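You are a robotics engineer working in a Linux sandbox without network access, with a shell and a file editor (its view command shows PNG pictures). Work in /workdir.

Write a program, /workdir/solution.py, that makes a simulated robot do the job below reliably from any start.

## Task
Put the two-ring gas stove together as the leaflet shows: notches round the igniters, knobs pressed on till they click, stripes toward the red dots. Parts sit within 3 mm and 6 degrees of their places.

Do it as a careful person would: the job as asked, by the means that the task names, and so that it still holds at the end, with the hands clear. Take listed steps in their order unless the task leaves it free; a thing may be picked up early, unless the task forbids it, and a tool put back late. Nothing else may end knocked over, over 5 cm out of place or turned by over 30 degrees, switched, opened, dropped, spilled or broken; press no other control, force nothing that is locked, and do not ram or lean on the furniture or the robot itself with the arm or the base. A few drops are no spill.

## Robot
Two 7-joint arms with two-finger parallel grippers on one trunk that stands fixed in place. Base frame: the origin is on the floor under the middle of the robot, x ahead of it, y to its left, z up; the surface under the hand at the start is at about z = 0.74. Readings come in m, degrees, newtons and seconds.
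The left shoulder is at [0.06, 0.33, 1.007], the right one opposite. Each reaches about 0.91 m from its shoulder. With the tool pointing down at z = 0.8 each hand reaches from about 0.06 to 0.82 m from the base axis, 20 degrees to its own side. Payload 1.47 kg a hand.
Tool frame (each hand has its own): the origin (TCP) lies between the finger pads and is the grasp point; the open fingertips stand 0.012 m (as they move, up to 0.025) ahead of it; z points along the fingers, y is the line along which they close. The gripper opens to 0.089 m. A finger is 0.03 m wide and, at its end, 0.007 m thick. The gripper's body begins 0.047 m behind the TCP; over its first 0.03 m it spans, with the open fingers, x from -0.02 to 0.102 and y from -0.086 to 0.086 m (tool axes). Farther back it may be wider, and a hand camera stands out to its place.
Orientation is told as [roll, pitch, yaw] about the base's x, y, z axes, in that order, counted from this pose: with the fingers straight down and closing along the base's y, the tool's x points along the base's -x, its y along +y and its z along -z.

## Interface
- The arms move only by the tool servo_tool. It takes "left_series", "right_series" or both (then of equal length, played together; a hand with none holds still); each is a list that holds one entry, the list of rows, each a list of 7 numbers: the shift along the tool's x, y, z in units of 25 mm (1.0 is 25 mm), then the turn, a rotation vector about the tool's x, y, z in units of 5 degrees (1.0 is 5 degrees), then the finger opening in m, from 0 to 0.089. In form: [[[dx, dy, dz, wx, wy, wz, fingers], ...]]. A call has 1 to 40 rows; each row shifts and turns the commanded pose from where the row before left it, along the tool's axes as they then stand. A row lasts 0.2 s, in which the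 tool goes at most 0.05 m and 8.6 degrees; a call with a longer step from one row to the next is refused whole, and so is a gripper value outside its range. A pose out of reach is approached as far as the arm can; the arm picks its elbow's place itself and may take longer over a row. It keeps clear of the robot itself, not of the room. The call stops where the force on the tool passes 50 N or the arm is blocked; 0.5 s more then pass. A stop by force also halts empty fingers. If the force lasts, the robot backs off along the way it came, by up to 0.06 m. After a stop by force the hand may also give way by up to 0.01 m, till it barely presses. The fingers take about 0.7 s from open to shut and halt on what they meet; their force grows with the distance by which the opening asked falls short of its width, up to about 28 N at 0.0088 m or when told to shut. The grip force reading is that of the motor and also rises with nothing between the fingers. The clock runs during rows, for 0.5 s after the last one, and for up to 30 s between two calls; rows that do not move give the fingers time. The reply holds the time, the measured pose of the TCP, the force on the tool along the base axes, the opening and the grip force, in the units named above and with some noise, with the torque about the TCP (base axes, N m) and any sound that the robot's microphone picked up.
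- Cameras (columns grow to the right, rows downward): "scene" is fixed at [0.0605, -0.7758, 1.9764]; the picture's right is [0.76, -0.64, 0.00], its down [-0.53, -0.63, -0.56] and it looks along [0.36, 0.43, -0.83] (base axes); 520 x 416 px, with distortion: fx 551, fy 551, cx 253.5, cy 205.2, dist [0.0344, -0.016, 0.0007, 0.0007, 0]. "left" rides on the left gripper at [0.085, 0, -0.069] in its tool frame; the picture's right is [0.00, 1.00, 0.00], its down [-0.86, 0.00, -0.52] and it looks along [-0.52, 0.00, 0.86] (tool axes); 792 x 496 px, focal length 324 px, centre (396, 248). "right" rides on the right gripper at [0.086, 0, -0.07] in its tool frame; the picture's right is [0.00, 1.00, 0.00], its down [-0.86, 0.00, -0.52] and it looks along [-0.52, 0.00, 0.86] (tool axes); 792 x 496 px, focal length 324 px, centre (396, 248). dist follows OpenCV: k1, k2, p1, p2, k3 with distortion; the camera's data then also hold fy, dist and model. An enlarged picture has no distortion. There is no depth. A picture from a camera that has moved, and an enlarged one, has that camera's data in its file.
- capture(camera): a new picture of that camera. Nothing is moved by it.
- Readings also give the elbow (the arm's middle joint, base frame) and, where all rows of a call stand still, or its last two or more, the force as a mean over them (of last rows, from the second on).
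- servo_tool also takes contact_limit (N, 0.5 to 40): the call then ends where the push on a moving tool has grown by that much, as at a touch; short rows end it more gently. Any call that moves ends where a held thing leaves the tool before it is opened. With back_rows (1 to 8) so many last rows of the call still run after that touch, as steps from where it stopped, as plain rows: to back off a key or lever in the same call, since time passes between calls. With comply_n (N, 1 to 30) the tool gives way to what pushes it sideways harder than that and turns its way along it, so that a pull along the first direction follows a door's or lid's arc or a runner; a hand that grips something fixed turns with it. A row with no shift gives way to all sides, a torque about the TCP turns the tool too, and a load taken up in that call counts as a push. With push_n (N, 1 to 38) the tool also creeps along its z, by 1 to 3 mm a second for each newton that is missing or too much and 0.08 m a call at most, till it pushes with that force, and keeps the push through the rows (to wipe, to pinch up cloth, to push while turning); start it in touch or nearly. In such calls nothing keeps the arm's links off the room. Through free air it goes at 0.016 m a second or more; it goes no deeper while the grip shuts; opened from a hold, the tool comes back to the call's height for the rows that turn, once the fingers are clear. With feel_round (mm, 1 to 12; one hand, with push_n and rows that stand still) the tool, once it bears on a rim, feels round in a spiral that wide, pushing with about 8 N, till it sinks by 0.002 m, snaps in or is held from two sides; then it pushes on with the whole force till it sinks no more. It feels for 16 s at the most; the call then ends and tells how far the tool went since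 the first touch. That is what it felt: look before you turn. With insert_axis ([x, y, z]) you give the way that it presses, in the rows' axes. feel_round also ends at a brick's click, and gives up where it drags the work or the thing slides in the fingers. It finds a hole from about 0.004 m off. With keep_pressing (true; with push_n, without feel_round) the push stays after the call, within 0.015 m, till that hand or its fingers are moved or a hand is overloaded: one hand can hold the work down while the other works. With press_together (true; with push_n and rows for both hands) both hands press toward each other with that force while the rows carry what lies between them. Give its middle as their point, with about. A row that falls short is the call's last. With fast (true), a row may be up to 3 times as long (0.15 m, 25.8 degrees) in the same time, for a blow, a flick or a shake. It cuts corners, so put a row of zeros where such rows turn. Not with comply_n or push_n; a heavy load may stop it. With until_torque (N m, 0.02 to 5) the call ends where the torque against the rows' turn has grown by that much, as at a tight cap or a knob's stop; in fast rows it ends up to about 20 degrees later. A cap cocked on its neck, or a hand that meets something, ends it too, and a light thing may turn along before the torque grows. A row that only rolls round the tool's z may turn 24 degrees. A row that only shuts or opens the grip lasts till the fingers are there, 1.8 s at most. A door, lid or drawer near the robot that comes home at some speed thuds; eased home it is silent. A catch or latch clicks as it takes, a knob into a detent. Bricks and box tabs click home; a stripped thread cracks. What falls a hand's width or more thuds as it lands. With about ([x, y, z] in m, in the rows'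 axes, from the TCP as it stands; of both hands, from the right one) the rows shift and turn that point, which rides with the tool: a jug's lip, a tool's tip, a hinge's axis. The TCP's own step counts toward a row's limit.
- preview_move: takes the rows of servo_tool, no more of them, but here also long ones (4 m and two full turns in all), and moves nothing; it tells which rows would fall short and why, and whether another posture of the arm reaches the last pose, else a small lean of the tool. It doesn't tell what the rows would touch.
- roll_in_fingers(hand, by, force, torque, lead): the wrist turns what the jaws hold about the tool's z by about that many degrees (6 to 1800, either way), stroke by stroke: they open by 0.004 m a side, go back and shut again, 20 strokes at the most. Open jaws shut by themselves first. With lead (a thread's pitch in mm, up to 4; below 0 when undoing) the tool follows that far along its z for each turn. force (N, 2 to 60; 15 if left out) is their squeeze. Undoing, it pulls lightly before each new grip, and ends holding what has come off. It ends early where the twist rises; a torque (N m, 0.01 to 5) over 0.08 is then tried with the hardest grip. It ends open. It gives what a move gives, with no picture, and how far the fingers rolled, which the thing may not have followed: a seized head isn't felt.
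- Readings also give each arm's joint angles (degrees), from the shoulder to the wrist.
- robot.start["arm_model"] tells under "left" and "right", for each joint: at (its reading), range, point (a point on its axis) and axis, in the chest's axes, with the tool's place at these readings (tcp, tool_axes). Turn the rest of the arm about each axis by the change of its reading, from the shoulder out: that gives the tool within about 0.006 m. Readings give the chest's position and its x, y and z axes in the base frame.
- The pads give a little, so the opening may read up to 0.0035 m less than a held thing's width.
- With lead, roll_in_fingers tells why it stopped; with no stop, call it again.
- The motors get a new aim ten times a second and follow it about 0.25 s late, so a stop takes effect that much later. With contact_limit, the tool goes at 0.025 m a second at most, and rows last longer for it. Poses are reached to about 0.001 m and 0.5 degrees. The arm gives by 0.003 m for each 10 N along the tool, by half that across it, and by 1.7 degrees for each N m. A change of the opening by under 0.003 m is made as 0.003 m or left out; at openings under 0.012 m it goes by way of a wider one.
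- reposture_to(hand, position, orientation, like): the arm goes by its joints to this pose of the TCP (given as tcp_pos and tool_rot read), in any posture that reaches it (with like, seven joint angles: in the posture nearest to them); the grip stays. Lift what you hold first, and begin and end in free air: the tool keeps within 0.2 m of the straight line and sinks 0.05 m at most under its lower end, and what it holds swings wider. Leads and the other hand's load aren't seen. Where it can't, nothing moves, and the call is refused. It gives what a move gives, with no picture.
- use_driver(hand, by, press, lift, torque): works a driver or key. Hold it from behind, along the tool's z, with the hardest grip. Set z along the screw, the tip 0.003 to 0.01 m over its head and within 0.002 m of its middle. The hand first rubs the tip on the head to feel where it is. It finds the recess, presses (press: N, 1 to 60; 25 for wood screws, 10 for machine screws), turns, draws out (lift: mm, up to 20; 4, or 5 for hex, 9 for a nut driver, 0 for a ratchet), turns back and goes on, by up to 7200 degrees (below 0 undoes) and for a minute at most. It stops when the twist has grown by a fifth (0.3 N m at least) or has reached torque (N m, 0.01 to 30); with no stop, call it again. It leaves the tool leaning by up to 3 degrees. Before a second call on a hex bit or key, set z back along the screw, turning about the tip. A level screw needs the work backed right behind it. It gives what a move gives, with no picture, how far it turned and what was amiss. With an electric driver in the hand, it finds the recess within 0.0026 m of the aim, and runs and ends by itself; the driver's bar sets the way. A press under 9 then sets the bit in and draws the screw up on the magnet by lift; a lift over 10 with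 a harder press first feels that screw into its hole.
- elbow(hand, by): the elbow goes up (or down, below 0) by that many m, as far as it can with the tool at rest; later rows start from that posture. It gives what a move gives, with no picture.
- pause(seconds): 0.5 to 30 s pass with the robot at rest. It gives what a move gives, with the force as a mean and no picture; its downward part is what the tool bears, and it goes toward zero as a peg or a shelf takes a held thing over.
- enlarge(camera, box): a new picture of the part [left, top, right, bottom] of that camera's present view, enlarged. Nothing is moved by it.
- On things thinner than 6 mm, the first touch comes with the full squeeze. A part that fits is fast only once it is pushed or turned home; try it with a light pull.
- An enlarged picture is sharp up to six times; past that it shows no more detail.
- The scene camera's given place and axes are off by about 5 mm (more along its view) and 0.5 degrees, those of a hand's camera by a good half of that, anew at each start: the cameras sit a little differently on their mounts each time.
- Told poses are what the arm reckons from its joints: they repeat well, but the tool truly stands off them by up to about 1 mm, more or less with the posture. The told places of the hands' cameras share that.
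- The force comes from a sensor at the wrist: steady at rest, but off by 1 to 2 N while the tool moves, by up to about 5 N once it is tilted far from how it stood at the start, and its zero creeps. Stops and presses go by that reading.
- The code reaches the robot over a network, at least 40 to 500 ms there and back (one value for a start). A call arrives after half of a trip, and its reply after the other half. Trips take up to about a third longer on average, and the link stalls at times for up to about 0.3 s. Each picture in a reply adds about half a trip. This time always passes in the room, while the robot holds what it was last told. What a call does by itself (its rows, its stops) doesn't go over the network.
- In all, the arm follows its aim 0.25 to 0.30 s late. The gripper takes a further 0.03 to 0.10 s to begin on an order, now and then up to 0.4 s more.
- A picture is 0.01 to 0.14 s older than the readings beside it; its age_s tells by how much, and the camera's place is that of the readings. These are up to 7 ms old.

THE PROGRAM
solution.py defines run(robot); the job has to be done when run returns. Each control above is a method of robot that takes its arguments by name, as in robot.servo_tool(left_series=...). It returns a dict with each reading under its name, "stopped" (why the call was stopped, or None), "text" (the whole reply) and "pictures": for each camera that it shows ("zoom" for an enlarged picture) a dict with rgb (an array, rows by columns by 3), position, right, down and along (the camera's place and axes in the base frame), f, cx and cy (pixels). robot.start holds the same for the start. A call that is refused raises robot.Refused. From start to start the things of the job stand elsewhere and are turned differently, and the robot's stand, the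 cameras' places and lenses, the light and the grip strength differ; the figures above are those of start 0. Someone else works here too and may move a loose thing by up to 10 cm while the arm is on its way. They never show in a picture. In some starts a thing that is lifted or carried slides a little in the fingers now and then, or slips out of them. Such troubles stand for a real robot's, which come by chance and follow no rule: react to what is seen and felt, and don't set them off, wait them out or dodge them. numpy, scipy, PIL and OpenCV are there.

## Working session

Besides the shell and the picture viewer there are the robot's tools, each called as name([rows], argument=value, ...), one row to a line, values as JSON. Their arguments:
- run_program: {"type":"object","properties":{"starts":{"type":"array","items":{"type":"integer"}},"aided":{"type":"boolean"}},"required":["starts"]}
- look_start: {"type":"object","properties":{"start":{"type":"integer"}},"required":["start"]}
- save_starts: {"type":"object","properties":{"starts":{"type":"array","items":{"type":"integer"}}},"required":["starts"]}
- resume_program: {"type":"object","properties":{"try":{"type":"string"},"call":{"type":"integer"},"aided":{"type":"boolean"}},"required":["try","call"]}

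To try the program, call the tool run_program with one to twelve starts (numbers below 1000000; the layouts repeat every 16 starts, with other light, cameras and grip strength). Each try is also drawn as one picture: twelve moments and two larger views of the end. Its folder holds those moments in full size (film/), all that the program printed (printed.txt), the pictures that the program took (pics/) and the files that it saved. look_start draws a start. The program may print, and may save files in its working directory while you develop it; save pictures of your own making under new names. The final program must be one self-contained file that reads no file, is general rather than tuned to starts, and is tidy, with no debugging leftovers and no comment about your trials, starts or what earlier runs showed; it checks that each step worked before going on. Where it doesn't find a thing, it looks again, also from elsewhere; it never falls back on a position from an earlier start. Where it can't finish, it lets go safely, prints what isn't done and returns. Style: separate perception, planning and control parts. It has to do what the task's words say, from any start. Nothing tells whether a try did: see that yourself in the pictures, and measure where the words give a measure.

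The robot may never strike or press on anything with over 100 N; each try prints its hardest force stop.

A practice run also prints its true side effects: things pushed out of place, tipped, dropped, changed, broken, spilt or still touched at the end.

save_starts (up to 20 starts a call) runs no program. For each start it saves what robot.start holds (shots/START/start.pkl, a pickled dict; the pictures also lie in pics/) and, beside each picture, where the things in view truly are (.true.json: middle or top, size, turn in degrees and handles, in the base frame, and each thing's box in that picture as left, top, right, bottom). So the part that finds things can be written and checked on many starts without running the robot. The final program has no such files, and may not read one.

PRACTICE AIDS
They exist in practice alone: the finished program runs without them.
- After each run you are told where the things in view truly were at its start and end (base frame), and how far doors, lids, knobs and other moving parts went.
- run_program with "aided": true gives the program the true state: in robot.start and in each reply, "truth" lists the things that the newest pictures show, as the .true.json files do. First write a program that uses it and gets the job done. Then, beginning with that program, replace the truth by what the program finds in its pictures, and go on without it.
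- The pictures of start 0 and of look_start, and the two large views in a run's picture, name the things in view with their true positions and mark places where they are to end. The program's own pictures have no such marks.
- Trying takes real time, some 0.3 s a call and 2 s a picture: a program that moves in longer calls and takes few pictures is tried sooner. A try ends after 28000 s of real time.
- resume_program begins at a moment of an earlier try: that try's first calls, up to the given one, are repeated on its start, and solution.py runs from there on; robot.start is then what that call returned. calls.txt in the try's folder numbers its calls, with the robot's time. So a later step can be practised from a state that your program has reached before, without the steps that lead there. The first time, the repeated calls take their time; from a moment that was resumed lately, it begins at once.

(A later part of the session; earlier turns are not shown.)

run_program(starts=[32,33], aided=true)

```text
start 32: the program ran to its end; ended at 502 s after 325 calls; force stops 0; side effects: none; picture: runs/013_start32/film.png
truly, at the start (base frame, m): two-ring gas stove middle [0.627, -0.05, 0.778], turned -90.0 degrees; drip dish middle [0.503, 0.383, 0.755], turned -101.0 degrees; large burner head middle [0.574, 0.221, 0.757], turned -126.0 degrees; large flame ring middle [0.656, 0.22, 0.754], turned -91.0 degrees; large burner lid middle [0.734, 0.219, 0.753], turned -91.0 degrees; round pan support middle [0.749, 0.354, 0.772], turned -36.0 degrees; drip dish middle [0.511, -0.437, 0.755], turned -90.0 degrees; small burner head middle [0.586, -0.29, 0.757], turned -64.0 degrees; small flame ring middle [0.653, -0.307, 0.754], turned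 -90.0 degrees; small burner lid middle [0.501, -0.553, 0.744], turned 20.0 degrees; round pan support middle [0.721, -0.435, 0.772], turned 146.0 degrees; stove knob middle [0.447, 0.131, 0.753], turned -57.0 degrees; stove knob middle [0.439, -0.086, 0.753], turned 93.0 degrees; grey drying board middle [0.606, -0.385, 0.744], turned -90.0 degrees
truly, at the end (base frame, m): two-ring gas stove middle [0.627, -0.05, 0.778], turned -90.0 degrees; drip dish middle [0.645, 0.042, 0.802], turned -132.0 degrees; large burner head middle [0.646, 0.043, 0.808], turned -90.0 degrees; large burner lid middle [0.646, 0.043, 0.823], turned -105.0 degrees; round pan support middle [0.644, 0.042, 0.819], turned -90.0 degrees; drip dish middle [0.646, -0.143, 0.802], turned -59.0 degrees; small burner head middle [0.645, -0.143, 0.808], turned -89.0 degrees; small burner lid middle [0.646, -0.143, 0.823], turned 17.0 degrees; round pan support middle [0.646, -0.143, 0.819], turned -180.0 degrees; stove knob middle [0.523, 0.043, 0.812], turned -90.0 degrees; stove knob middle [0.523, -0.143, 0.812], turned -90.0 degrees; grey drying board middle [0.606, -0.385, 0.744], turned -90.0 degrees; grey drying board middle [0.611, 0.299, 0.744], turned -91.0 degrees
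s line, as far along as the tool got |  F [-0.3, 0.3, 1.0]
[ 456.4 #299]    lower: left over 1.9 mm
[ 459.9 #300]    ~ left servo_tool {'contact_limit': 24} | stopped: stopped in row 15 (left hand): the force on the tool changed by as much as was asked; the commanded pose now lies on the row's line, as far along as the tool got | heard: snap F [-0.3, 0.1, 0.7]
[ 463.0 #303]      is_in_place: q 1.59 (0.5231 0.0442 0.7999 yaw 0.2 tilt 0.6) moved [ 0.81 -0.12  0.57] [ 0.29 -0.57  0.17] err[-0.04  1.15  0.93  0.64  0.24]
[ 463.0 #303] The knob of the large burner is in place.
[ 463.0 #303] == knob of the small burner (try 0)
[ 467.3 #307]      remeasure: q 1.55 (0.4390 -0.0865 0.7384 yaw -177.3 tilt 1.1) moved [-0.31  0.92 -1.56] [ 3.35  1.67 -1.69] err[-0.3  -0.51 -1.62  1.12 -0.27]
[ 467.3 #307]      remeasure: q 1.54 (0.4390 -0.0865 0.7384 yaw -177.3 tilt 1.3) moved [-0.04 -0.01  0.01] [ 0.01  0.16 -0.02] err[-0.29 -0.5  -1.61  1.28 -0.29]
[ 467.3 #307]    grip: right final True cost 0.0 tilt 0 spin 330 open 0.024
[ 473.3 #310]      remeasure: q 1.57 (0.4389 -0.0863 0.7406 yaw -177.3 tilt 0.8) moved [ 0.02 -0.21  1.11] [-0.24 -0.76 -0.07] err[ 0.11 -0.35  0.62  0.8  -0.34]
[ 473.3 #310]      remeasure: q 1.61 (0.4391 -0.0862 0.7403 yaw -177.3 tilt 0.7) moved [-0.18 -0.1  -0.27] [0.04 0.09 0.06] err[ 0.26 -0.23  0.34  0.7  -0.27]
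[ 479.8 #313]    grasp: width 0.0112
[ 486.3 #316]      measure_load: q 1.61 (0.4855 -0.1430 0.8239 yaw -0.1 tilt 0.2) moved [-0.74  0.05 -0.15] [ 0.01  0.02 -0.1 ] err[-0.53 -0.06 -0.1   0.21 -0.1 ]
[ 486.3 #317]      guide: match 0.85 (0.5229 -0.1434 0.7966 yaw 0.1 tilt 0.0) moved [-0.19 -0.66  0.03]
[ 492.8 #320]    ~ right servo_tool {'contact_limit': 4.5} | stopped: stopped in row 12 (right hand): the force on the tool changed by as much as was asked; the commanded pose now lies on the row's line, as far along as the tool got |  F [-0.5, -0.2, 0.2]
[ 492.8 #320]    lower: left over 1.2 mm
[ 496.0 #321]    ~ right servo_tool {'contact_limit': 24} | stopped: stopped in row 13 (right hand): the force on the tool changed by as much as was asked; the commanded pose now lies on the row's line, as far along as the tool got | heard: snap F [-0.9, -0.6, -1.2]
[ 499.1 #324]      is_in_place: q 1.61 (0.5235 -0.1432 0.7995 yaw 0.0 tilt 0.3) moved [0.62 0.15 0.41] [ 0.13 -0.32 -0.02] err[ 0.44 -0.23  0.51  0.34  0.05]
[ 499.1 #324] The knob of the small burner is in place.
[ 501.5 #325] The stove is together.
[ 501.5 #325] cpu 77.343629085

start 33: the program ran to its end; ended at 530 s after 345 calls; force stops 0; side effects: none; picture: runs/013_start33/film.png
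truly, at the start (base frame, m): two-ring gas stove middle [0.626, 0.0, 0.778], turned -90.0 degrees; drip dish middle [0.517, 0.425, 0.755], turned -107.0 degrees; large burner head middle [0.556, 0.299, 0.757], turned -96.0 degrees; large flame ring middle [0.636, 0.237, 0.754], turned 76.0 degrees; large burner lid middle [0.88, 0.314, 0.744], turned -42.0 degrees; round pan support middle [0.709, 0.457, 0.772], turned -24.0 degrees; drip dish middle [0.504, -0.474, 0.755], turned 90.0 degrees; small burner head middle [0.567, -0.258, 0.757], turned 109.0 degrees; small flame ring middle [0.663, -0.273, 0.754], turned -92.0 degrees; small burner lid middle [0.741, -0.276, 0.753], turned -92.0 degrees; round pan support middle [0.697, -0.437, 0.772], turned 12.0 degrees; stove knob middle [0.418, 0.315, 0.753], turned 148.0 degrees; stove knob middle [0.453, -0.298, 0.762], turned -54.0 degrees; grey drying board middle [0.606, 0.335, 0.744], turned -90.0 degrees; grey drying board middle [0.613, -0.35, 0.744], turned -92.0 degrees
truly, at the end (base frame, m): two-ring gas stove middle [0.627, 0.0, 0.778], turned -90.0 degrees; drip dish middle [0.646, 0.093, 0.802], turned -137.0 degrees; large burner head middle [0.645, 0.093, 0.808], turned -91.0 degrees; large burner lid middle [0.644, 0.093, 0.823], turned -73.0 degrees; round pan support middle [0.645, 0.093, 0.819], turned -90.0 degrees; drip dish middle [0.646, -0.094, 0.802], turned 136.0 degrees; small burner head middle [0.646, -0.092, 0.808], turned -89.0 degrees; small burner lid middle [0.646, -0.092, 0.823], turned -77.0 degrees; round pan support middle [0.645, -0.094, 0.819], turned 90.0 degrees; stove knob middle [0.523, 0.093, 0.812], turned -90.0 degrees; stove knob middle [0.523, -0.093,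 0.812], turned -90.0 degrees; grey drying board middle [0.606, 0.335, 0.744], turned -90.0 degrees; grey drying board middle [0.613, -0.35, 0.744], turned -92.0 degrees
ose now lies on the row's line, as far along as the tool got |  F [0.0, 0.0, 0.9]
[ 488.1 #316]    lower: left over 1.2 mm
[ 491.4 #317]    ~ left servo_tool {'contact_limit': 24} | stopped: stopped in row 14 (left hand): the force on the tool changed by as much as was asked; the commanded pose now lies on the row's line, as far along as the tool got | heard: snap F [-0.2, 0.1, 0.2]
[ 494.4 #320]      is_in_place: q 1.56 (0.5239 0.0933 0.7995 yaw 0.3 tilt 0.1) moved [-0.14 -0.4   0.66] [ 0.03 -0.1   0.28] err[0.83 0.29 0.5  0.1  0.28]
[ 494.4 #320] The knob of the large burner is in place.
[ 494.4 #320] == knob of the small burner (try 0)
[ 498.6 #324]      remeasure: q 1.62 (0.4529 -0.2989 0.7497 yaw 35.7 tilt 0.9) moved [-0.24 -0.09  1.59] [-1.48  0.26 -1.48] err[-0.03 -0.76  0.71  0.86 -0.25]
[ 498.6 #324]      remeasure: q 1.63 (0.4529 -0.2989 0.7500 yaw 35.8 tilt 0.9) moved [ 0.03 -0.01  0.28] [0.01 0.02 0.01] err[ 0.01 -0.75  0.99  0.87 -0.24]
[ 498.6 #324]    grip: right final True cost 0.0 tilt 0 spin 211 open 0.024
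[ 502.0 #327]      remeasure: q 1.59 (0.4530 -0.2986 0.7495 yaw 36.0 tilt 0.5) moved [0.31 0.19 0.6 ] [-0.09 -0.51  0.21] err[-0.07 -0.66  0.51  0.52 -0.04]
[ 502.0 #327]      remeasure: q 1.64 (0.4529 -0.2986 0.7493 yaw 36.1 tilt 0.6) moved [-0.09  0.13 -0.21] [ 0.03 -0.1   0.1 ] err[-0.24 -0.62  0.3   0.61  0.05]
[ 508.6 #330]    grasp: width 0.0111
[ 512.7 #333]      measure_load: q 1.56 (0.4858 -0.0918 0.8243 yaw -0.2 tilt 0.5) moved [-0.63  0.28 -0.06] [ 0.21 -0.11 -0.43] err[-0.21  0.13  0.29 -0.54 -0.23]
[ 512.7 #334]      guide: match 0.84 (0.5236 -0.0925 0.7966 yaw -0.0 tilt 0.0) moved [0.36 0.35 0.39]
[ 521.6 #340]    ~ right servo_tool {'contact_limit': 4.5} | stopped: stopped in row 12 (right hand): the force on the tool changed by as much as was asked; the commanded pose now lies on the row's line, as far along as the tool got |  F [0.1, 0.2, 0.8]
[ 521.6 #340]    lower: left over 1.3 mm
[ 524.9 #341]    ~ right servo_tool {'contact_limit': 24} | stopped: stopped in row 13 (right hand): the force on the tool changed by as much as was asked; the commanded pose now lies on the row's line, as far along as the tool got | heard: snap F [-1.0, -0.1, 0.5]
[ 527.9 #344]      is_in_place: q 1.57 (0.5237 -0.0925 0.7996 yaw 0.3 tilt 0.4) moved [ 0.06 -0.05  0.49] [ 0.34 -0.29  0.29] err[0.59 0.38 0.6  0.44 0.29]
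[ 527.9 #344] The knob of the small burner is in place.
[ 530.3 #345] The stove is together.
[ 530.3 #345] cpu 78.738442368
```

View /workdir/runs/013_start32/film.png

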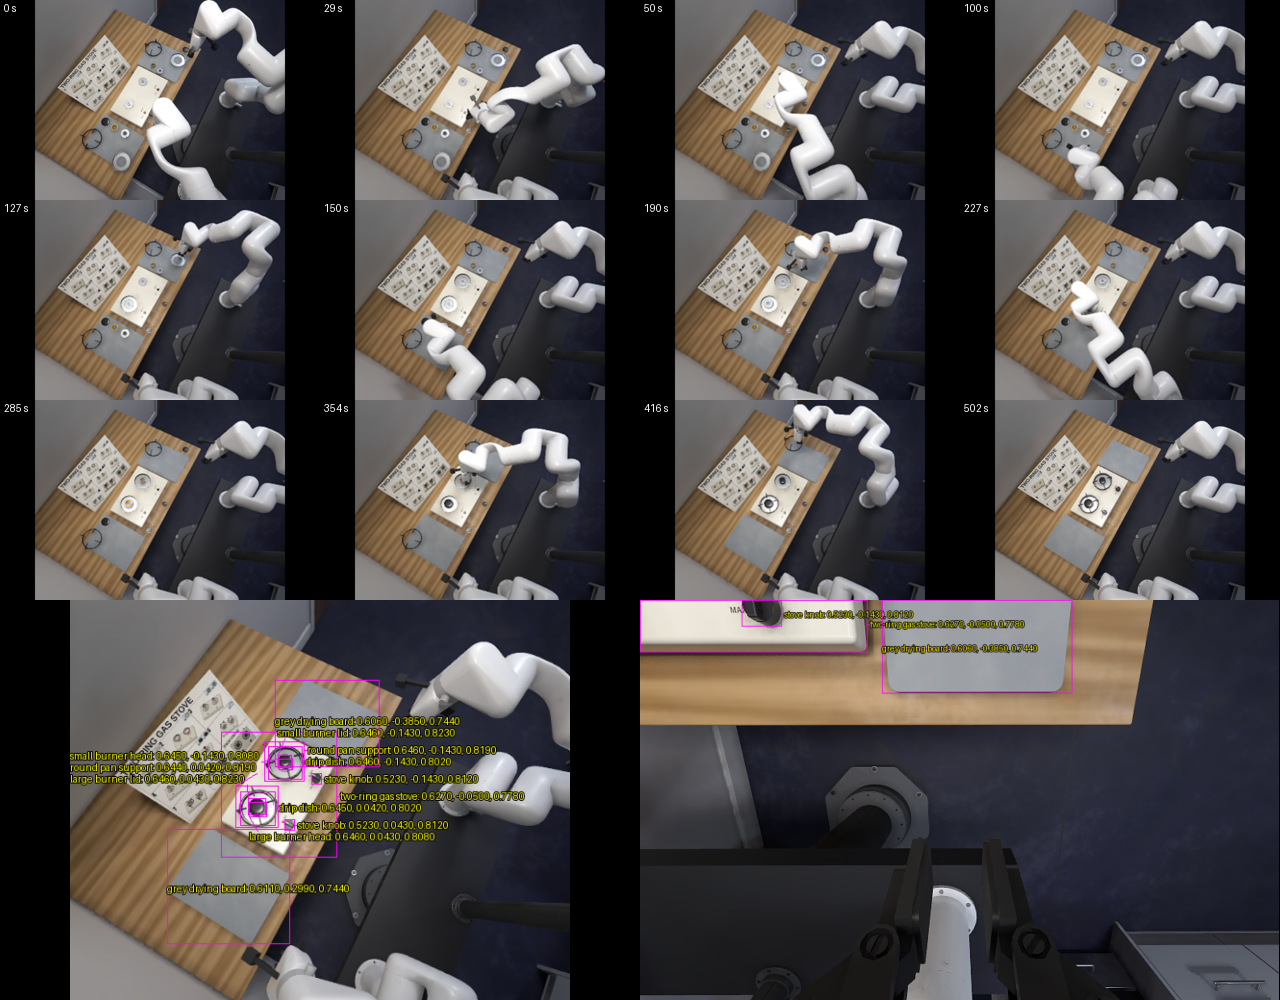

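```bash
cd /workdir && ls runs/013_start32 && sed -e 's/stopped: stopped in row \([0-9]*\) ([a-z]* hand): the force on the tool changed by as much as was asked; the commanded pose now lies on the row.s line, as far along as the tool got/touch r\1/' runs/013_start32/printed.txt | cut -c1-190 | head -150
```

```text
calls.txt
film
film.png
log.pkl
pics
printed.txt
solution.py
[  39.1 #31] calibrated: miss 0.21 mount shift [ 0.63 -3.84  5.04] [-0.05  0.14  0.13] (0.5483 -0.0504 0.7963 yaw -0.0 tilt 0.0)
[  55.9 #44] calibrated: miss 0.23 mount shift [ 0.78 -0.23 -1.79] [ 0.3  -0.06 -0.24] (0.5480 -0.0489 0.7968 yaw 0.2 tilt 0.0)
[  55.9 #44] stove (0.5482 -0.0497 0.7966 yaw 0.1 tilt 0.0) table front 0.39400000000000024 [-0.61  0.58] walls ['(0.0000 0.5790 0.0000 yaw 90.0 tilt 0.0)'] ['(0.6070 -0.3870 0.7401 yaw 0.0 
[  55.9 #44]     drip dish of the large burner (0.5024 0.3834 0.7498 yaw -0.0 tilt 2.0)
[  55.9 #44]     drip dish of the small burner (0.5114 -0.4375 0.7482 yaw 0.0 tilt 0.8)
[  55.9 #44]     large burner head (0.5734 0.2226 0.7487 yaw 143.4 tilt 0.3)
[  55.9 #44]     small burner head (0.5861 -0.2899 0.7479 yaw -155.1 tilt 2.9)
[  55.9 #44]     large flame ring (0.6557 0.2212 0.7489 yaw -0.0 tilt 0.5)
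[  55.9 #44]     small flame ring (0.6533 -0.3071 0.7486 yaw 0.0 tilt 1.1)
[  55.9 #44]     large burner lid (0.7333 0.2196 0.7499 yaw 0.0 tilt 1.8)
[  55.9 #44]     small burner lid (0.5007 -0.5527 0.7410 yaw 0.0 tilt 1.7)
[  55.9 #44]     pan support of the large burner (0.7474 0.3553 0.7504 yaw 9.0 tilt 0.8)
[  55.9 #44]     pan support of the small burner (0.7212 -0.4355 0.7483 yaw 10.8 tilt 0.6)
[  55.9 #44]     knob of the large burner (0.4456 0.1322 0.7391 yaw 32.6 tilt 2.4)
[  55.9 #44]     knob of the small burner (0.4386 -0.0857 0.7400 yaw -175.5 tilt 3.3)
[  55.9 #44] == drip dish of the large burner (try 0)
[  88.8 #47]      remeasure: q 1.17 (0.5025 0.3837 0.7498 yaw -0.0 tilt 0.4) moved [0.03 0.23 0.03] [ 1.75  0.07 -0.  ] err[-0.52  0.69  1.2   0.36  0.  ]
[  88.8 #47]      remeasure: q 1.17 (0.5025 0.3836 0.7498 yaw -0.0 tilt 0.3) moved [ 0.02 -0.01 -0.  ] [0.12 0.07 0.  ] err[-0.49  0.66  1.19  0.35  0.  ]
[  88.8 #47]    grip: left final True cost 0.0 tilt 0 spin 180 open 0.020
[  94.4 #50]      remeasure: q 1.09 (0.5024 0.3835 0.7497 yaw -0.0 tilt 0.1) moved [-0.07 -0.13  0.45] [ 0.09 -0.   -0.  ] err[-0.61  0.52  1.    0.09  0.  ]
[  94.4 #50]      remeasure: q 1.04 (0.5023 0.3834 0.7496 yaw -0.0 tilt 0.1) moved [-0.05 -0.12 -0.01] [ 0.03 -0.    0.  ] err[-0.66  0.4   1.    0.11  0.  ]
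[ 100.7 #53]    grasp: width 0.0040
[ 104.3 #56]      measure_load: q 0.97 (0.5760 0.0801 0.8180 yaw -30.0 tilt 3.6) moved [-0.35 -1.96 -2.86] [-3.58  0.21  0.  ] err[ 0.24  1.44  0.32 -0.4   0.  ]
[ 104.3 #57]      guide: match 0.76 (0.6444 0.0437 0.7967 yaw 0.1 tilt 0.0) moved [-0.15  0.23  0.11]
[ 111.6 #61]    ~ left servo_tool {'contact_limit': 4.5} | touch r7 |  F [0.0, 0.0, 0.7]
[ 111.6 #61]    lower: left over 0.2 mm
[ 114.6 #64]      is_in_place: q 1.06 (0.6449 0.0433 0.7965 yaw -29.9 tilt 0.2) moved [ 0.61 -0.09 -0.16] [0.15 0.1  0.  ] err[-0.1   1.27  0.88  0.18  0.  ]
[ 114.6 #64] The drip dish of the large burner is in place.
[ 114.6 #64] == drip dish of the small burner (try 0)
[ 119.6 #68]      remeasure: q 1.19 (0.5105 -0.4364 0.7487 yaw -0.0 tilt 0.5) moved [-0.93  1.14  0.52] [ 0.97 -0.38 -0.  ] err[-0.49  0.58  0.02  0.53  0.  ]
[ 119.6 #68]      remeasure: q 1.19 (0.5105 -0.4364 0.7486 yaw -0.0 tilt 0.6) moved [-0.   -0.01 -0.04] [ 0.11 -0.14  0.  ] err[-0.51  0.56 -0.02  0.61  0.  ]
[ 119.6 #68]    grip: right final True cost 0.0 tilt 0 spin 185 open 0.020
[ 123.6 #71]      remeasure: q 1.01 (0.5106 -0.4365 0.7480 yaw -0.0 tilt 0.8) moved [ 0.11 -0.15 -0.83] [ 0.31  0.78 -0.  ] err[-0.32  0.45 -0.67  0.83  0.  ]
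[ 123.6 #71]      remeasure: q 1.06 (0.5109 -0.4373 0.7489 yaw -0.0 tilt 0.2) moved [ 0.27 -0.82  0.96] [-0.21 -0.59  0.  ] err[-0.1  -0.36  0.28  0.21  0.  ]
[ 130.1 #74]    grasp: width 0.0048
[ 133.8 #77]      measure_load: q 1.05 (0.5688 -0.1637 0.8187 yaw 30.3 tilt 3.5) moved [-1.57 -1.2  -2.4 ] [-3.33  1.27  0.  ] err[ 0.72 -0.29  0.01  0.54  0.  ]
[ 133.8 #78]      guide: match 0.80 (0.6451 -0.1433 0.7969 yaw 0.1 tilt 0.0) moved [ 0.32 -0.79  0.34]
[ 140.2 #81]    ~ right servo_tool {'contact_limit': 4.5} | touch r7 |  F [-0.3, 0.3, 0.2]
[ 140.2 #81]    lower: left over -1.1 mm
[ 143.2 #84]      is_in_place: q 1.09 (0.6462 -0.1435 0.7958 yaw 30.1 tilt 0.0) moved [ 0.88 -0.67 -1.11] [0.03 0.04 0.  ] err[ 0.22 -0.48  0.15  0.05  0.  ]
[ 143.2 #84] The drip dish of the small burner is in place.
[ 143.2 #84] == large burner head (try 0)
[ 147.8 #88]      remeasure: q 1.59 (0.5735 0.2221 0.7505 yaw 143.9 tilt 1.0) moved [-0.37  0.41  1.82] [0.74 0.26 0.57] err[-0.44  1.2   1.99  0.95 -0.06]
[ 147.8 #88]      remeasure: q 1.59 (0.5735 0.2221 0.7506 yaw 143.9 tilt 1.0) moved [-0.    0.01  0.06] [ 0.03  0.   -0.  ] err[-0.44  1.19  2.05  0.98 -0.06]
[ 147.8 #88]    grip: left final True cost 0.0 tilt 0 spin 156 open 0.072
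[ 151.4 #91]      remeasure: q 1.35 (0.5737 0.2224 0.7496 yaw 144.1 tilt 0.4) moved [ 0.02 -0.41  0.17] [ 0.02 -0.41  0.17] err[-0.24  1.39  1.08  0.41  0.11]
[ 151.4 #91]      remeasure: q 1.25 (0.5741 0.2223 0.7502 yaw 144.1 tilt 0.2) moved [-0.43 -0.13  0.6 ] [ 0.11  0.33 -0.02] err[0.15 1.28 1.68 0.15 0.09]
[ 158.3 #94]    grasp: width 0.0572
[ 162.3 #97]      measure_load: q 1.23 (0.5944 0.0436 0.8251 yaw -179.9 tilt 3.2) moved [ 1.14  0.04 -0.04] [ 0.13 -3.26  0.2 ] err[-0.13  0.62  0.55  0.17  0.1 ]
[ 162.3 #98]      guide: match 0.80 (0.6444 0.0440 0.7976 yaw 0.1 tilt 0.0) moved [-0.19  0.55  1.03]
[ 168.9 #101]    lower: left over -0.5 mm
[ 172.4 #104]      is_in_place: q 1.28 (0.6455 0.0440 0.8014 yaw -179.9 tilt 0.8) moved [-1.11  0.01  0.26] [0.77 0.32 0.01] err[0.45 1.1  1.87 0.84 0.08]
[ 172.4 #104] The large burner head is in place.
[ 172.4 #104] == small burner head (try 0)
[ 177.2 #108]      remeasure: q 1.54 (0.5855 -0.2900 0.7501 yaw -153.7 tilt 2.1) moved [ 0.58 -0.28  2.23] [ 0.78 -1.03  1.39] err[-0.32 -0.2   1.63  2.14  0.3 ]
[ 177.2 #108]      remeasure: q 1.54 (0.5854 -0.2900 0.7502 yaw -153.7 tilt 2.2) moved [ 0.02 -0.01  0.06] [-0.06 -0.12 -0.02] err[-0.33 -0.2   1.69  2.24  0.29]
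[ 177.2 #108]    grip: right final True cost 0.0 tilt 0 spin 242 open 0.061
[ 181.4 #111]      remeasure: q 1.46 (0.5857 -0.2903 0.7490 yaw -154.0 tilt 0.7) moved [-0.07  0.41 -0.31] [-0.46 -0.47 -0.3 ] err[-0.19 -0.33  0.48  0.66  0.  ]
[ 181.4 #111]      remeasure: q 1.42 (0.5859 -0.2900 0.7495 yaw -154.2 tilt 0.8) moved [-0.27 -0.2   0.48] [-0.14  0.01 -0.22] err[-0.03 -0.05  0.96  0.76 -0.22]
[ 188.2 #114]    grasp: width 0.0467
[ 192.0 #117]      measure_load: q 1.28 (0.6111 -0.1707 0.8244 yaw 179.7 tilt 0.7) moved [ 0.12 -0.22 -0.44] [-0.51 -0.49 -0.62] err[ 0.23 -0.78 -0.13  0.72 -0.32]
[ 192.0 #118]      guide: match 0.80 (0.6446 -0.1437 0.7973 yaw 0.1 tilt 0.0) moved [-0.17 -1.18  0.76]
[ 198.9 #121]    ~ right servo_tool {'contact_limit': 4.5} | touch r14 |  F [-0.4, -0.3, 1.1]
[ 198.9 #121]    lower: left over -0.8 mm
[ 201.9 #124]      is_in_place: q 1.43 (0.6450 -0.1432 0.8007 yaw -179.7 tilt 0.9) moved [-0.41 -0.56 -0.14] [-0.57 -0.64  0.25] err[ 0.13 -0.26  1.19  0.86 -0.68]
[ 201.9 #124] The small burner head is in place.
[ 201.9 #124] == large flame ring (try 0)
[ 207.0 #128]      remeasure: q 1.30 (0.6556 0.2218 0.7496 yaw -0.0 tilt 5.9) moved [-0.11  0.59  0.62] [ 5.94 -1.13  0.  ] err[-0.49  1.21  1.04  5.9   0.  ]
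[ 207.0 #128]      remeasure: q 1.30 (0.6556 0.2218 0.7497 yaw -0.0 tilt 6.2) moved [-0.01  0.04  0.1 ] [0.31 0.02 0.  ] err[-0.5   1.21  1.14  6.2   0.  ]
[ 207.0 #128]    grip: left final True cost 0.0 tilt 6 spin 253 open 0.061
[ 212.1 #131]      remeasure: q 1.24 (0.6557 0.2208 0.7493 yaw -0.0 tilt 0.5) moved [ 0.13 -0.98 -0.22] [-5.64  0.14  0.  ] err[-0.34  0.8   0.75  0.52  0.  ]
[ 212.1 #131]      remeasure: q 1.25 (0.6558 0.2207 0.7492 yaw -0.0 tilt 0.3) moved [ 0.09 -0.1  -0.01] [-0.12  0.23  0.  ] err[-0.22  0.71  0.74  0.26  0.  ]
[ 218.9 #134]    grasp: width 0.0464
[ 223.4 #137]      measure_load: q 1.20 (0.6066 0.0648 0.8378 yaw -89.8 tilt 0.3) moved [-0.17 -0.28  0.38] [0.17 0.25 0.  ] err[-0.47  0.82  0.28  0.33  0.  ]
[ 223.4 #138]      guide: match 0.82 (0.6448 0.0436 0.8011 yaw -179.9 tilt 0.0) moved [-0.71 -0.38  1.05]
[ 229.6 #141]    lower: left over -0.8 mm
[ 233.1 #144]      is_in_place: q 1.23 (0.6456 0.0435 0.8121 yaw -89.9 tilt 0.2) moved [ 0.14  0.79 -1.06] [0.11 0.12 0.  ] err[-0.43  1.45  0.56  0.16  0.  ]
[ 233.1 #144] The large flame ring is in place.
[ 233.1 #144] == small flame ring (try 0)
[ 238.1 #148]      remeasure: q 1.27 (0.6531 -0.3081 0.7495 yaw -0.0 tilt 3.0) moved [-0.14 -1.03  0.86] [-3.81  0.58  0.  ] err[ 0.1  -0.82  0.97  2.97  0.  ]
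[ 238.1 #148]      remeasure: q 1.28 (0.6531 -0.3080 0.7494 yaw -0.0 tilt 2.5) moved [ 0.03  0.08 -0.12] [ 0.45 -0.1  -0.  ] err[ 0.12 -0.78  0.85  2.53  0.  ]
[ 238.1 #148]    grip: right final True cost 0.0 tilt 0 spin 178 open 0.050
[ 242.2 #151]      remeasure: q 1.22 (0.6532 -0.3075 0.7492 yaw -0.0 tilt 0.5) moved [0.06 0.57 0.17] [-0.14 -0.5   0.  ] err[ 0.12 -0.51  0.74  0.53  0.  ]
[ 242.2 #151]      remeasure: q 1.23 (0.6529 -0.3074 0.7489 yaw -0.0 tilt 0.3) moved [-0.23  0.15 -0.31] [0.13 0.22 0.  ] err[-0.08 -0.38  0.43  0.29  0.  ]
[ 248.4 #154]    grasp: width 0.0360
[ 250.2 #155]    ~ right servo_tool {} | stopped: stopped in row 7 (right hand): the held thing left the tool; the commanded pose is now the measured one |  F [-0.4, -0.4, 0.2]
[ 250.2 #155] Trouble with the small flame ring: it slipped out of the fingers.
[ 253.2 #157] == small flame ring (try 1)
[ 255.3 #160]      remeasure: q 1.29 (0.6532 -0.3085 0.7504 yaw 0.0 tilt 2.1) moved [ 0.78 -0.93  1.54] [-2.05 -0.15  0.  ] err[ 0.22 -0.34  1.92  2.06  0.  ]
[ 255.3 #160]      remeasure: q 1.29 (0.6532 -0.3085 0.7505 yaw -0.0 tilt 2.0) moved [-0.01 -0.01  0.07] [0.07 0.06 0.  ] err[ 0.22 -0.35  1.99  1.99  0.  ]
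[ 255.3 #160]    grip: right final True cost 0.0 tilt 0 spin 178 open 0.050
[ 260.0 #163]      remeasure: q 1.23 (0.6533 -0.3082 0.7494 yaw 0.0 tilt 0.7) moved [0.11 0.36 0.02] [-0.03 -0.7   0.  ] err[ 0.28 -0.17  0.9   0.7   0.  ]
[ 260.0 #163]      remeasure: q 1.22 (0.6530 -0.3081 0.7489 yaw 0.0 tilt 0.5) moved [-0.33  0.08 -0.51] [0.1  0.23 0.  ] err[-0.02 -0.1   0.39  0.48  0.  ]
[ 266.5 #166]    grasp: width 0.0360
[ 270.6 #169]      measure_load: q 1.22 (0.6081 -0.1540 0.8358 yaw 14.9 tilt 0.4) moved [-0.53  0.08 -0.53] [ 0.18  0.31 -0.  ] err[0.16 0.02 0.32 0.45 0.  ]
[ 270.6 #170]      guide: match 0.81 (0.6450 -0.1438 0.8001 yaw -179.7 tilt 0.0) moved [-0.04 -0.6   0.06]
[ 279.6 #176]    ~ right servo_tool {'contact_limit': 4.5} | touch r7 |  F [-0.3, -0.7, 0.5]
[ 279.6 #176]    lower: left over -0.2 mm
[ 282.6 #179]      is_in_place: q 1.23 (0.6456 -0.1441 0.8115 yaw 15.1 tilt 0.1) moved [ 0.51 -0.5  -0.63] [-0.01  0.07  0.  ] err[ 0.62 -0.13  0.01  0.07  0.  ]
[ 282.6 #179] The small flame ring is in place.
[ 282.6 #179] == large burner lid (try 0)
[ 287.9 #183]      remeasure: q 1.20 (0.7335 0.2196 0.7492 yaw 0.0 tilt 0.9) moved [ 0.23  0.   -0.73] [ 1.61  1.35 -0.  ] err[-0.48  0.55  0.69  0.91  0.  ]
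[ 287.9 #183]      remeasure: q 1.20 (0.7335 0.2196 0.7491 yaw 0.0 tilt 0.9) moved [-0.02 -0.01 -0.05] [ 0.06  0.13 -0.  ] err[-0.49  0.54  0.64  0.94  0.  ]
[ 287.9 #183]    grip: left final True cost 0.0 tilt 0 spin 179 open 0.069
[ 291.8 #186]      remeasure: q 1.13 (0.7335 0.2197 0.7493 yaw 0.0 tilt 0.7) moved [-0.04  0.04  0.37] [0.32 0.61 0.  ] err[-0.45  0.64  0.85  0.69  0.  ]
[ 291.8 #186]      remeasure: q 1.09 (0.7337 0.2197 0.7497 yaw 0.0 tilt 0.4) moved [0.17 0.04 0.32] [-0.13 -0.21  0.  ] err[-0.3   0.69  1.17  0.44  0.  ]
[ 298.5 #189]    grasp: width 0.0545
[ 302.0 #192]      measure_load: q 1.06 (0.6010 0.0640 0.8448 yaw -14.7 tilt 0.2) moved [ 0.56 -0.1   1.6 ] [0.38 0.07 0.  ] err[-1.01  1.97  1.33  0.21  0.  ]
[ 302.0 #193]      guide: match 0.82 (0.6452 0.0444 0.8116 yaw -89.9 tilt 0.0) moved [-0.36  0.97 -0.46]
[ 309.8 #198]    ~ left servo_tool {'contact_limit': 4.5} | touch r8 |  F [0.1, -0.2, 0.5]
[ 309.8 #198]    lower: left over 1.3 mm
[ 312.8 #201]      is_in_place: q 1.08 (0.6450 0.0447 0.8193 yaw -14.9 tilt 0.4) moved [-0.31  0.16  0.88] [0.37 0.18 0.  ] err[-1.03  1.64  0.8   0.41  0.  ]
[ 312.8 #201] The large burner lid is in place.
[ 312.8 #201] == small burner lid (try 0)
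[ 317.6 #205]      remeasure: q 1.21 (0.5003 -0.5521 0.7400 yaw 0.0 tilt 5.1) moved [-0.32  0.58 -0.93] [1.94 2.86 0.  ] err[-0.33  0.66  0.52  5.13  0.  ]
[ 317.6 #205]      remeasure: q 1.21 (0.5003 -0.5521 0.7399 yaw 0.0 tilt 5.2) moved [ 0.   0.  -0.1] [ 0.12  0.04 -0.  ] err[-0.33  0.66  0.42  5.23  0.  ]
[ 317.6 #205]    grip: right final True cost 0.6 tilt 5 spin 167 open 0.059
[ 321.6 #208]      remeasure: q 1.14 (0.5003 -0.5522 0.7390 yaw 0.0 tilt 3.9) moved [ 0.02 -0.19 -1.02] [-0.99 -0.8  -0.  ] err[-0.45  0.6  -0.5   3.91  0.  ]
[ 321.6 #208]      remeasure: q 1.12 (0.5001 -0.5522 0.7387 yaw 0.0 tilt 4.1) moved [-0.22  0.04 -0.33] [ 0.29  0.02 -0.  ] err[-0.68  0.63 -0.81  4.09  0.  ]
[ 328.1 #211]    grasp: width 0.0440
[ 330.0 #212]    ~ right servo_tool {} | stopped: stopped in row 7 (right hand): the held thing left the tool; the commanded pose is now the measured one |  F [-0.1, -0.6, -0.2]
[ 330.0 #212] Trouble with the small burner lid: it slipped out of the fingers.
[ 333.3 #214] == small burner lid (try 1)
[ 336.7 #219]      remeasure: q 1.19 (0.4581 -0.5680 0.7404 yaw -0.0 tilt 6.2) moved [-0.01 -0.24  1.35] [-0.99  1.94 -0.  ] err[-0.53 -0.73  0.87  6.22  0.  ]
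[ 336.7 #219]      remeasure: q 1.18 (0.4581 -0.5680 0.7404 yaw -0.0 tilt 6.2) moved [-0.02 -0.    0.04] [ 0.08  0.09 -0.  ] err[-0.54 -0.73  0.91  6.25  0.  ]
[ 336.7 #219]    grip: right final True cost 0.6 tilt 6 spin 228 open 0.059
[ 342.3 #222]      remeasure: q 1.14 (0.4584 -0.5675 0.7406 yaw -0.0 tilt 0.6) moved [0.27 0.52 0.29] [ 4.06 -5.43  0.  ] err[-0.66 -0.5   1.12  0.56  0.  ]
[ 342.3 #222]      remeasure: q 1.19 (0.4581 -0.5674 0.7403 yaw -0.0 tilt 0.3) moved [-0.29  0.04 -0.27] [-0.25  0.2   0.  ] err[-0.93 -0.44  0.85  0.25  0.  ]
[ 349.1 #225]    grasp: width 0.0444
[ 353.8 #228]      measure_load: q 1.15 (0.6048 -0.1581 0.8431 yaw 0.1 tilt 0.4) moved [-0.54 -0.13 -0.11] [ 0.14 -0.12  0.  ] err[-0.24 -0.15  0.64  0.39  0.  ]
[ 353.8 #229]      guide: match 0.85 (0.6453 -0.1442 0.8119 yaw 15.1 tilt 0.0) moved [-0.26 -0.03 -0.2 ]
[ 362.3 #234]    ~ right servo_tool {'contact_limit': 4.5} | touch r8 |  F [-0.4, -0.7, 0.6]
[ 362.3 #234]    lower: left over 0.3 mm
[ 365.4 #237]      is_in_place: q 1.14 (0.6458 -0.1440 0.8186 yaw 0.1 tilt 0.2) moved [ 0.44  0.16 -0.12] [ 0.11 -0.2   0.  ] err[-0.22 -1.    0.06  0.23  0.  ]
[ 365.4 #237] The small burner lid is in place.
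[ 365.4 #237] == pan support of the large burner (try 0)
[ 370.5 #241]      remeasure: q 1.10 (0.7476 0.3553 0.7493 yaw 8.9 tilt 0.1) moved [ 0.19 -0.01 -1.09] [-0.09  0.78 -0.08] err[-1.36  1.26  0.33  0.13 -0.12]
[ 370.5 #241]      remeasure: q 1.10 (0.7476 0.3553 0.7494 yaw 8.9 tilt 0.1) moved [-0.01 -0.02  0.04] [ 0.    0.04 -0.02] err[-1.35  1.24  0.37  0.14 -0.14]
[ 370.5 #241]    grip: left final True cost 0.0 tilt 0 spin 187 open 0.024
[ 374.5 #244]      remeasure: q 1.02 (0.7478 0.3554 0.7494 yaw 8.9 tilt 0.2) moved [0.13 0.04 0.33] [ 0.12  0.1  -0.01] err[-1.19  1.33  0.36  0.16 -0.13]
[ 374.5 #244]      remeasure: q 1.06 (0.7481 0.3554 0.7500 yaw 8.9 tilt 0.3) moved [ 0.38 -0.01  0.6 ] [-0.07  0.18 -0.01] err[-0.75  1.42  0.96  0.28 -0.14]
[ 381.2 #247]    grasp: width 0.0040
[ 385.0 #250]      measure_load: q 1.19 (0.5843 0.1027 0.8410 yaw -44.7 tilt 1.2) moved [-0.08  0.05 -0.16] [0.08 1.12 0.09] err[0.65 1.33 0.99 0.22 0.29]
[ 385.0 #251]      guide: match 0.66 (0.6444 0.0436 0.7969 yaw -29.9 tilt 0.0) moved [-0.49  0.34  0.29]
[ 395.6 #257]    ~ left servo_tool {'contact_limit': 4.5} | touch r12 |  F [-0.4, 0.1, 0.3]
[ 395.6 #257]    lower: left over 0.4 mm
[ 398.7 #260]      is_in_place: q 1.15 (0.6445 0.0433 0.7974 yaw -45.3 tilt 0.2) moved [ 0.27 -0.21  0.54] [-0.13 -0.12 -0.34] err[ 0.46  1.36  1.41  0.18 -0.27]
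[ 398.7 #260] The pan support of the large burner is in place.
[ 398.7 #260] == pan support of the small burner (try 0)
[ 403.8 #264]      remeasure: q 1.19 (0.7210 -0.4354 0.7486 yaw 10.8 tilt 0.1) moved [-0.2   0.17  0.32] [0.51 0.4  0.  ] err[ 0.01 -0.34 -0.39  0.11 -0.16]
```

```bash
cd /workdir && cat > dev/show.sh <<'EOF'
#!/bin/bash
# usage: show.sh run_dir [pattern]
sed -e 's/stopped: stopped in row \([0-9]*\) ([a-z]* hand): the force on the tool changed by as much as was asked; the commanded pose now lies on the row.s line, as far along as the tool got/touch r\1/' $1/printed.txt | cut -c1-${W:-170} | grep -E "${2:-.}"
EOF
chmod +x dev/show.sh; dev/show.sh runs/013_start33 "==|grip:|grasp|lower|~|Trouble|stopped|measure_load|is_in_place|calibr"; git init -q . 2>/dev/null; printf 'runs/\nshots/\ndata/\nlook*/\nstart*/\n__pycache__/\n*.png\n' > .gitignore; git add -A >/dev/null 2>&1; git -c user.name=a -c user.email=a@b commit -qm "first working version" ; git log --oneline | head -2; du -sh runs/013_start33 runs; df -h /workdir | tail -1
```

```text
[  38.2 #31] calibrated: miss 0.19 mount shift [ 2.04 -2.08 -5.36] [ 0.12  0.06 -0.14] (0.5484 0.0003 0.7963 yaw -0.1 tilt 0.0)
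[  54.3 #44] calibrated: miss 0.22 mount shift [-0.88  0.73  0.71] [-0.62  0.15 -0.02] (0.5485 -0.0000 0.7961 yaw 0.0 tilt 0.0)
[  54.3 #44] == drip dish of the large burner (try 0)
[  87.2 #47]    grip: left final True cost 0.0 tilt 0 spin 176 open 0.020
[  97.8 #53]    grasp: width 0.0048
[ 102.2 #56]      measure_load: q 1.07 (0.5711 0.1159 0.8183 yaw -29.9 tilt 3.6) moved [ 0.24  2.04 -3.16] [3.46 0.95 0.  ] err[ 1.01 -0.44 -0.38 -0.41  0.  ]
[ 109.4 #60]    ~ left servo_tool {'contact_limit': 4.5} | touch r7 |  F [-0.1, 0.0, 0.7]
[ 109.4 #60]    lower: left over -0.8 mm
[ 112.4 #63]      is_in_place: q 1.09 (0.6465 0.0934 0.7962 yaw -30.0 tilt 0.1) moved [ 0.53  0.2  -0.57] [-0.05  0.11  0.  ] err[0.5  0.4  0.52 0.12 0.  ]
[ 112.4 #63] == drip dish of the small burner (try 0)
[ 117.2 #67]    grip: right final True cost 0.0 tilt 9 spin 181 open 0.020
[ 127.8 #73]    grasp: width 0.0048
[ 132.4 #76]      measure_load: q 1.08 (0.5780 -0.1304 0.8194 yaw 44.9 tilt 3.7) moved [ 1.84  1.27 -2.73] [ 3.39 -1.39  0.  ] err[ 0.13  0.27 -0.23 -0.34  0.  ]
[ 141.3 #83]    lower: left over -0.9 mm
[ 144.3 #86]      is_in_place: q 1.07 (0.6459 -0.0936 0.7959 yaw 45.0 tilt 0.2) moved [-0.47 -1.3  -0.91] [-0.16  0.09  0.  ] err[-0.08  0.42  0.24  0.18  0.  ]
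[ 144.3 #86] == large burner head (try 0)
[ 148.9 #90]    grip: left final True cost 0.0 tilt 0 spin 168 open 0.072
[ 159.3 #96]    grasp: width 0.0575
[ 162.9 #99]      measure_load: q 1.29 (0.5975 0.1011 0.8244 yaw -179.8 tilt 0.2) moved [-0.43 -0.18  0.35] [ 0.   -0.17  0.21] err[ 0.56  0.11 -0.15  0.18  0.21]
[ 171.2 #106]    ~ left servo_tool {'contact_limit': 4.5} | touch r10 |  F [-0.3, -0.2, -0.4]
[ 171.2 #106]    lower: left over 7.0 mm
[ 171.2 #106] The large burner head stopped 7.0 mm above its place.
[ 173.6 #109]      measure_load: q 1.38 (0.5954 0.1021 0.8252 yaw 179.7 tilt 6.4) moved [ 0.5  -0.18  0.47] [-1.34 -6.16 -0.12] err[ 0.29 -0.05 -0.33  0.38  0.7 ]
[ 182.1 #115]    ~ left servo_tool {'contact_limit': 4.5} | touch r14 |  F [1.0, 0.5, 1.0]
[ 182.1 #115]    lower: left over -0.4 mm
[ 185.1 #118]      is_in_place: q 1.39 (0.6451 0.0932 0.8004 yaw 179.5 tilt 0.5) moved [ 0.4  -0.14 -0.06] [ 0.45 -0.3  -0.46] err[1.14 0.28 0.94 0.54 0.53]
[ 185.1 #118] == small burner head (try 0)
[ 189.8 #122]    grip: right final True cost 0.0 tilt 0 spin 121 open 0.061
[ 200.7 #128]    grasp: width 0.0464
[ 206.7 #131]      measure_load: q 1.21 (0.6588 -0.1330 0.8254 yaw 179.7 tilt 0.4) moved [ 0.57 -0.13  0.47] [-0.14  0.4  -0.11] err[-0.24  0.04 -0.06  0.39  0.69]
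[ 206.7 #131] Trouble with the small burner head: it can't be put down as it sits in the fingers.
[ 215.6 #134]    ~ right servo_tool {'contact_limit': 4.5} | touch r16 |  F [0.1, 0.2, -0.4]
[ 218.6 #136] == small burner head (try 1)
[ 220.5 #139]    grip: right final True cost 0.0 tilt 0 spin 126 open 0.061
[ 230.7 #145]    grasp: width 0.0464
[ 235.7 #148]      measure_load: q 1.27 (0.6297 -0.1335 0.8253 yaw 179.6 tilt 0.9) moved [ 0.66 -0.13 -0.14] [-0.48 -0.7  -0.3 ] err[-0.2   0.44  0.78 -0.07 -0.41]
[ 235.7 #148] Trouble with the small burner head: it can't be put down as it sits in the fingers.
[ 243.6 #151]    ~ right servo_tool {'contact_limit': 4.5} | touch r17 |  F [0.0, -0.1, 0.5]
[ 246.7 #153] == small burner head (try 2)
[ 248.6 #156]    grip: right final True cost 0.0 tilt 0 spin 157 open 0.061
[ 260.5 #162]    grasp: width 0.0468
[ 264.3 #165]      measure_load: q 1.20 (0.6121 -0.1202 0.8247 yaw 179.2 tilt 0.5) moved [-0.01 -0.49 -0.03] [-0.59 -0.32 -0.81] err[ 0.12 -0.23  0.18  0.52 -0.81]
[ 271.1 #169]    ~ right servo_tool {'contact_limit': 4.5} | touch r14 |  F [0.1, 0.2, 0.4]
[ 271.1 #169]    lower: left over 0.6 mm
[ 274.1 #172]      is_in_place: q 1.44 (0.6458 -0.0919 0.8008 yaw -179.4 tilt 0.7) moved [-0.41 -0.67  1.02] [-0.43 -0.61  0.65] err[-0.1   0.08  1.3   0.75 -0.36]
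[ 274.1 #172] == large flame ring (try 0)
[ 279.2 #176]    grip: left final True cost 0.0 tilt 4 spin 271 open 0.061
[ 291.3 #182]    grasp: width 0.0468
[ 296.1 #185]      measure_load: q 1.20 (0.6056 0.1118 0.8371 yaw -105.1 tilt 0.1) moved [-0.17 -0.01 -0.45] [-0.04  0.01  0.  ] err[ 0.65 -0.21 -0.38  0.11  0.  ]
[ 303.7 #191]    ~ left servo_tool {'contact_limit': 4.5} | touch r8 |  F [0.2, -0.4, 0.9]
[ 303.7 #191]    lower: left over -0.9 mm
[ 306.7 #194]      is_in_place: q 1.21 (0.6447 0.0928 0.8113 yaw -105.0 tilt 0.2) moved [ 0.36 -0.12 -0.98] [-0.19 -0.01  0.  ] err[ 0.76 -0.2  -0.19  0.19  0.  ]
[ 306.7 #194] == small flame ring (try 0)
[ 311.6 #198]    grip: right final True cost 0.0 tilt 0 spin 185 open 0.050
[ 322.0 #204]    grasp: width 0.0353
[ 326.0 #207]      measure_load: q 1.21 (0.6121 -0.1089 0.8372 yaw 14.8 tilt 0.1) moved [1.14 0.38 0.65] [-0.07  0.07  0.  ] err[ 0.13  0.11 -0.33  0.05  0.  ]
[ 333.1 #211]    ~ right servo_tool {'contact_limit': 4.5} | touch r8 |  F [-0.1, 0.0, 0.1]
[ 333.1 #211]    lower: left over -0.7 mm
[ 336.1 #214]      is_in_place: q 1.20 (0.6461 -0.0921 0.8118 yaw 15.0 tilt 0.3) moved [ 0.4   0.28 -0.37] [-0.16  0.23  0.  ] err[ 0.1  -0.07  0.27  0.28  0.  ]
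[ 336.1 #214] == large burner lid (try 0)
[ 342.1 #218]    grip: left final True cost 3.3 tilt 40 spin 157 open 0.069
[ 353.1 #224]    grasp: width 0.0552
[ 359.0 #228]      measure_load: q 1.16 (0.6140 0.1296 0.8440 yaw -29.9 tilt 1.3) moved [0.02 0.21 0.28] [ 0.42  1.34 -0.  ] err[ 1.1  -0.47  0.54  1.32  0.  ]
[ 364.8 #232]    ~ left servo_tool {'contact_limit': 4.5} | touch r7 |  F [0.9, 0.3, 1.0]
[ 364.8 #232]    lower: left over 0.8 mm
[ 367.8 #235]      is_in_place: q 1.19 (0.6450 0.0931 0.8188 yaw -30.0 tilt 0.5) moved [-0.28  0.71  0.49] [ 0.05 -0.51  0.  ] err[0.98 0.13 0.35 0.51 0.  ]
[ 367.8 #235] == small burner lid (try 0)
[ 372.9 #239]    grip: right final True cost 0.6 tilt 7 spin 187 open 0.059
[ 383.4 #245]    grasp: width 0.0437
[ 387.0 #248]      measure_load: q 1.14 (0.6062 -0.1105 0.8449 yaw 14.8 tilt 0.1) moved [0.57 0.26 0.76] [-0.08 -0.22  0.  ] err[ 0.2  -0.55  0.35  0.13  0.  ]
[ 392.8 #252]    ~ right servo_tool {'contact_limit': 4.5} | touch r7 |  F [0.1, 0.3, 0.3]
[ 392.8 #252]    lower: left over 0.3 mm
[ 395.8 #255]      is_in_place: q 1.06 (0.6458 -0.0920 0.8188 yaw 15.0 tilt 0.2) moved [0.22 0.14 0.09] [ 0.14 -0.07  0.  ] err[-0.16 -0.05  0.27  0.16  0.  ]
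[ 395.8 #255] == pan support of the large burner (try 0)
[ 400.9 #259]    grip: left final True cost 0.0 tilt 8 spin 187 open 0.024
[ 411.4 #265]    grasp: width 0.0040
[ 415.0 #268]      measure_load: q 1.17 (0.5848 0.1524 0.8401 yaw -45.1 tilt 0.2) moved [-0.19  0.21 -0.36] [-0.1  -0.07  0.03] err[ 0.88  0.37 -0.9  -0.76 -0.07]
[ 423.8 #273]    ~ left servo_tool {'contact_limit': 4.5} | touch r13 |  F [0.1, -0.4, 0.4]
[ 423.8 #273]    lower: left over 1.1 mm
[ 426.9 #276]      is_in_place: q 1.13 (0.6454 0.0928 0.7961 yaw -45.0 tilt 0.3) moved [-0.34 -0.47  0.87] [0.04 0.25 0.01] err[ 0.48 -0.3   0.11  0.25  0.01]
[ 426.9 #276] == pan support of the small burner (try 0)
[ 431.8 #280]    grip: right final True cost 0.0 tilt 0 spin 155 open 0.024
[ 442.3 #286]    grasp: width 0.0040
[ 446.5 #289]      measure_load: q 1.19 (0.5858 -0.1517 0.8418 yaw 134.8 tilt 0.6) moved [ 0.05 -0.5   0.56] [ 0.38  0.04 -0.06] err[ 0.8   0.53 -0.22  0.58 -0.16]
[ 457.0 #296]    ~ right servo_tool {'contact_limit': 4.5} | touch r12 |  F [0.0, 0.2, 0.2]
[ 457.0 #296]    lower: left over -0.2 mm
[ 460.0 #299]      is_in_place: q 1.12 (0.6455 -0.0942 0.7961 yaw 135.1 tilt 0.3) moved [-0.79  0.82 -0.75] [0.31 0.13 0.12] err[ 0.57 -0.07  0.15  0.34  0.11]
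[ 460.0 #299] == knob of the large burner (try 0)
[ 464.2 #303]    grip: left final True cost 0.0 tilt 0 spin 61 open 0.024
[ 475.5 #309]    grasp: width 0.0111
[ 481.6 #312]      measure_load: q 1.56 (0.4861 0.0940 0.8238 yaw -0.2 tilt 0.1) moved [-0.39  0.11  0.03] [-0.13 -0.13 -0.07] err[ 1.08 -0.01 -0.17  0.13 -0.17]
[ 488.1 #316]    ~ left servo_tool {'contact_limit': 4.5} | touch r12 |  F [0.0, 0.0, 0.9]
[ 488.1 #316]    lower: left over 1.2 mm
[ 491.4 #317]    ~ left servo_tool {'contact_limit': 24} | touch r14 | heard: snap F [-0.2, 0.1, 0.2]
[ 494.4 #320]      is_in_place: q 1.56 (0.5239 0.0933 0.7995 yaw 0.3 tilt 0.1) moved [-0.14 -0.4   0.66] [ 0.03 -0.1   0.28] err[0.83 0.29 0.5  0.1  0.28]
[ 494.4 #320] == knob of the small burner (try 0)
[ 498.6 #324]    grip: right final True cost 0.0 tilt 0 spin 211 open 0.024
[ 508.6 #330]    grasp: width 0.0111
[ 512.7 #333]      measure_load: q 1.56 (0.4858 -0.0918 0.8243 yaw -0.2 tilt 0.5) moved [-0.63  0.28 -0.06] [ 0.21 -0.11 -0.43] err[-0.21  0.13  0.29 -0.54 -0.23]
[ 521.6 #340]    ~ right servo_tool {'contact_limit': 4.5} | touch r12 |  F [0.1, 0.2, 0.8]
[ 521.6 #340]    lower: left over 1.3 mm
[ 524.9 #341]    ~ right servo_tool {'contact_limit': 24} | touch r13 | heard: snap F [-1.0, -0.1, 0.5]
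[ 527.9 #344]      is_in_place: q 1.57 (0.5237 -0.0925 0.7996 yaw 0.3 tilt 0.4) moved [ 0.06 -0.05  0.49] [ 0.34 -0.29  0.29] err[0.59 0.38 0.6  0.44 0.29]
114M	runs/013_start33
1.5G	runs
/dev/vda        252G  3.6G   78G   5% /bash: git: command not found
bash: git: command not found
```

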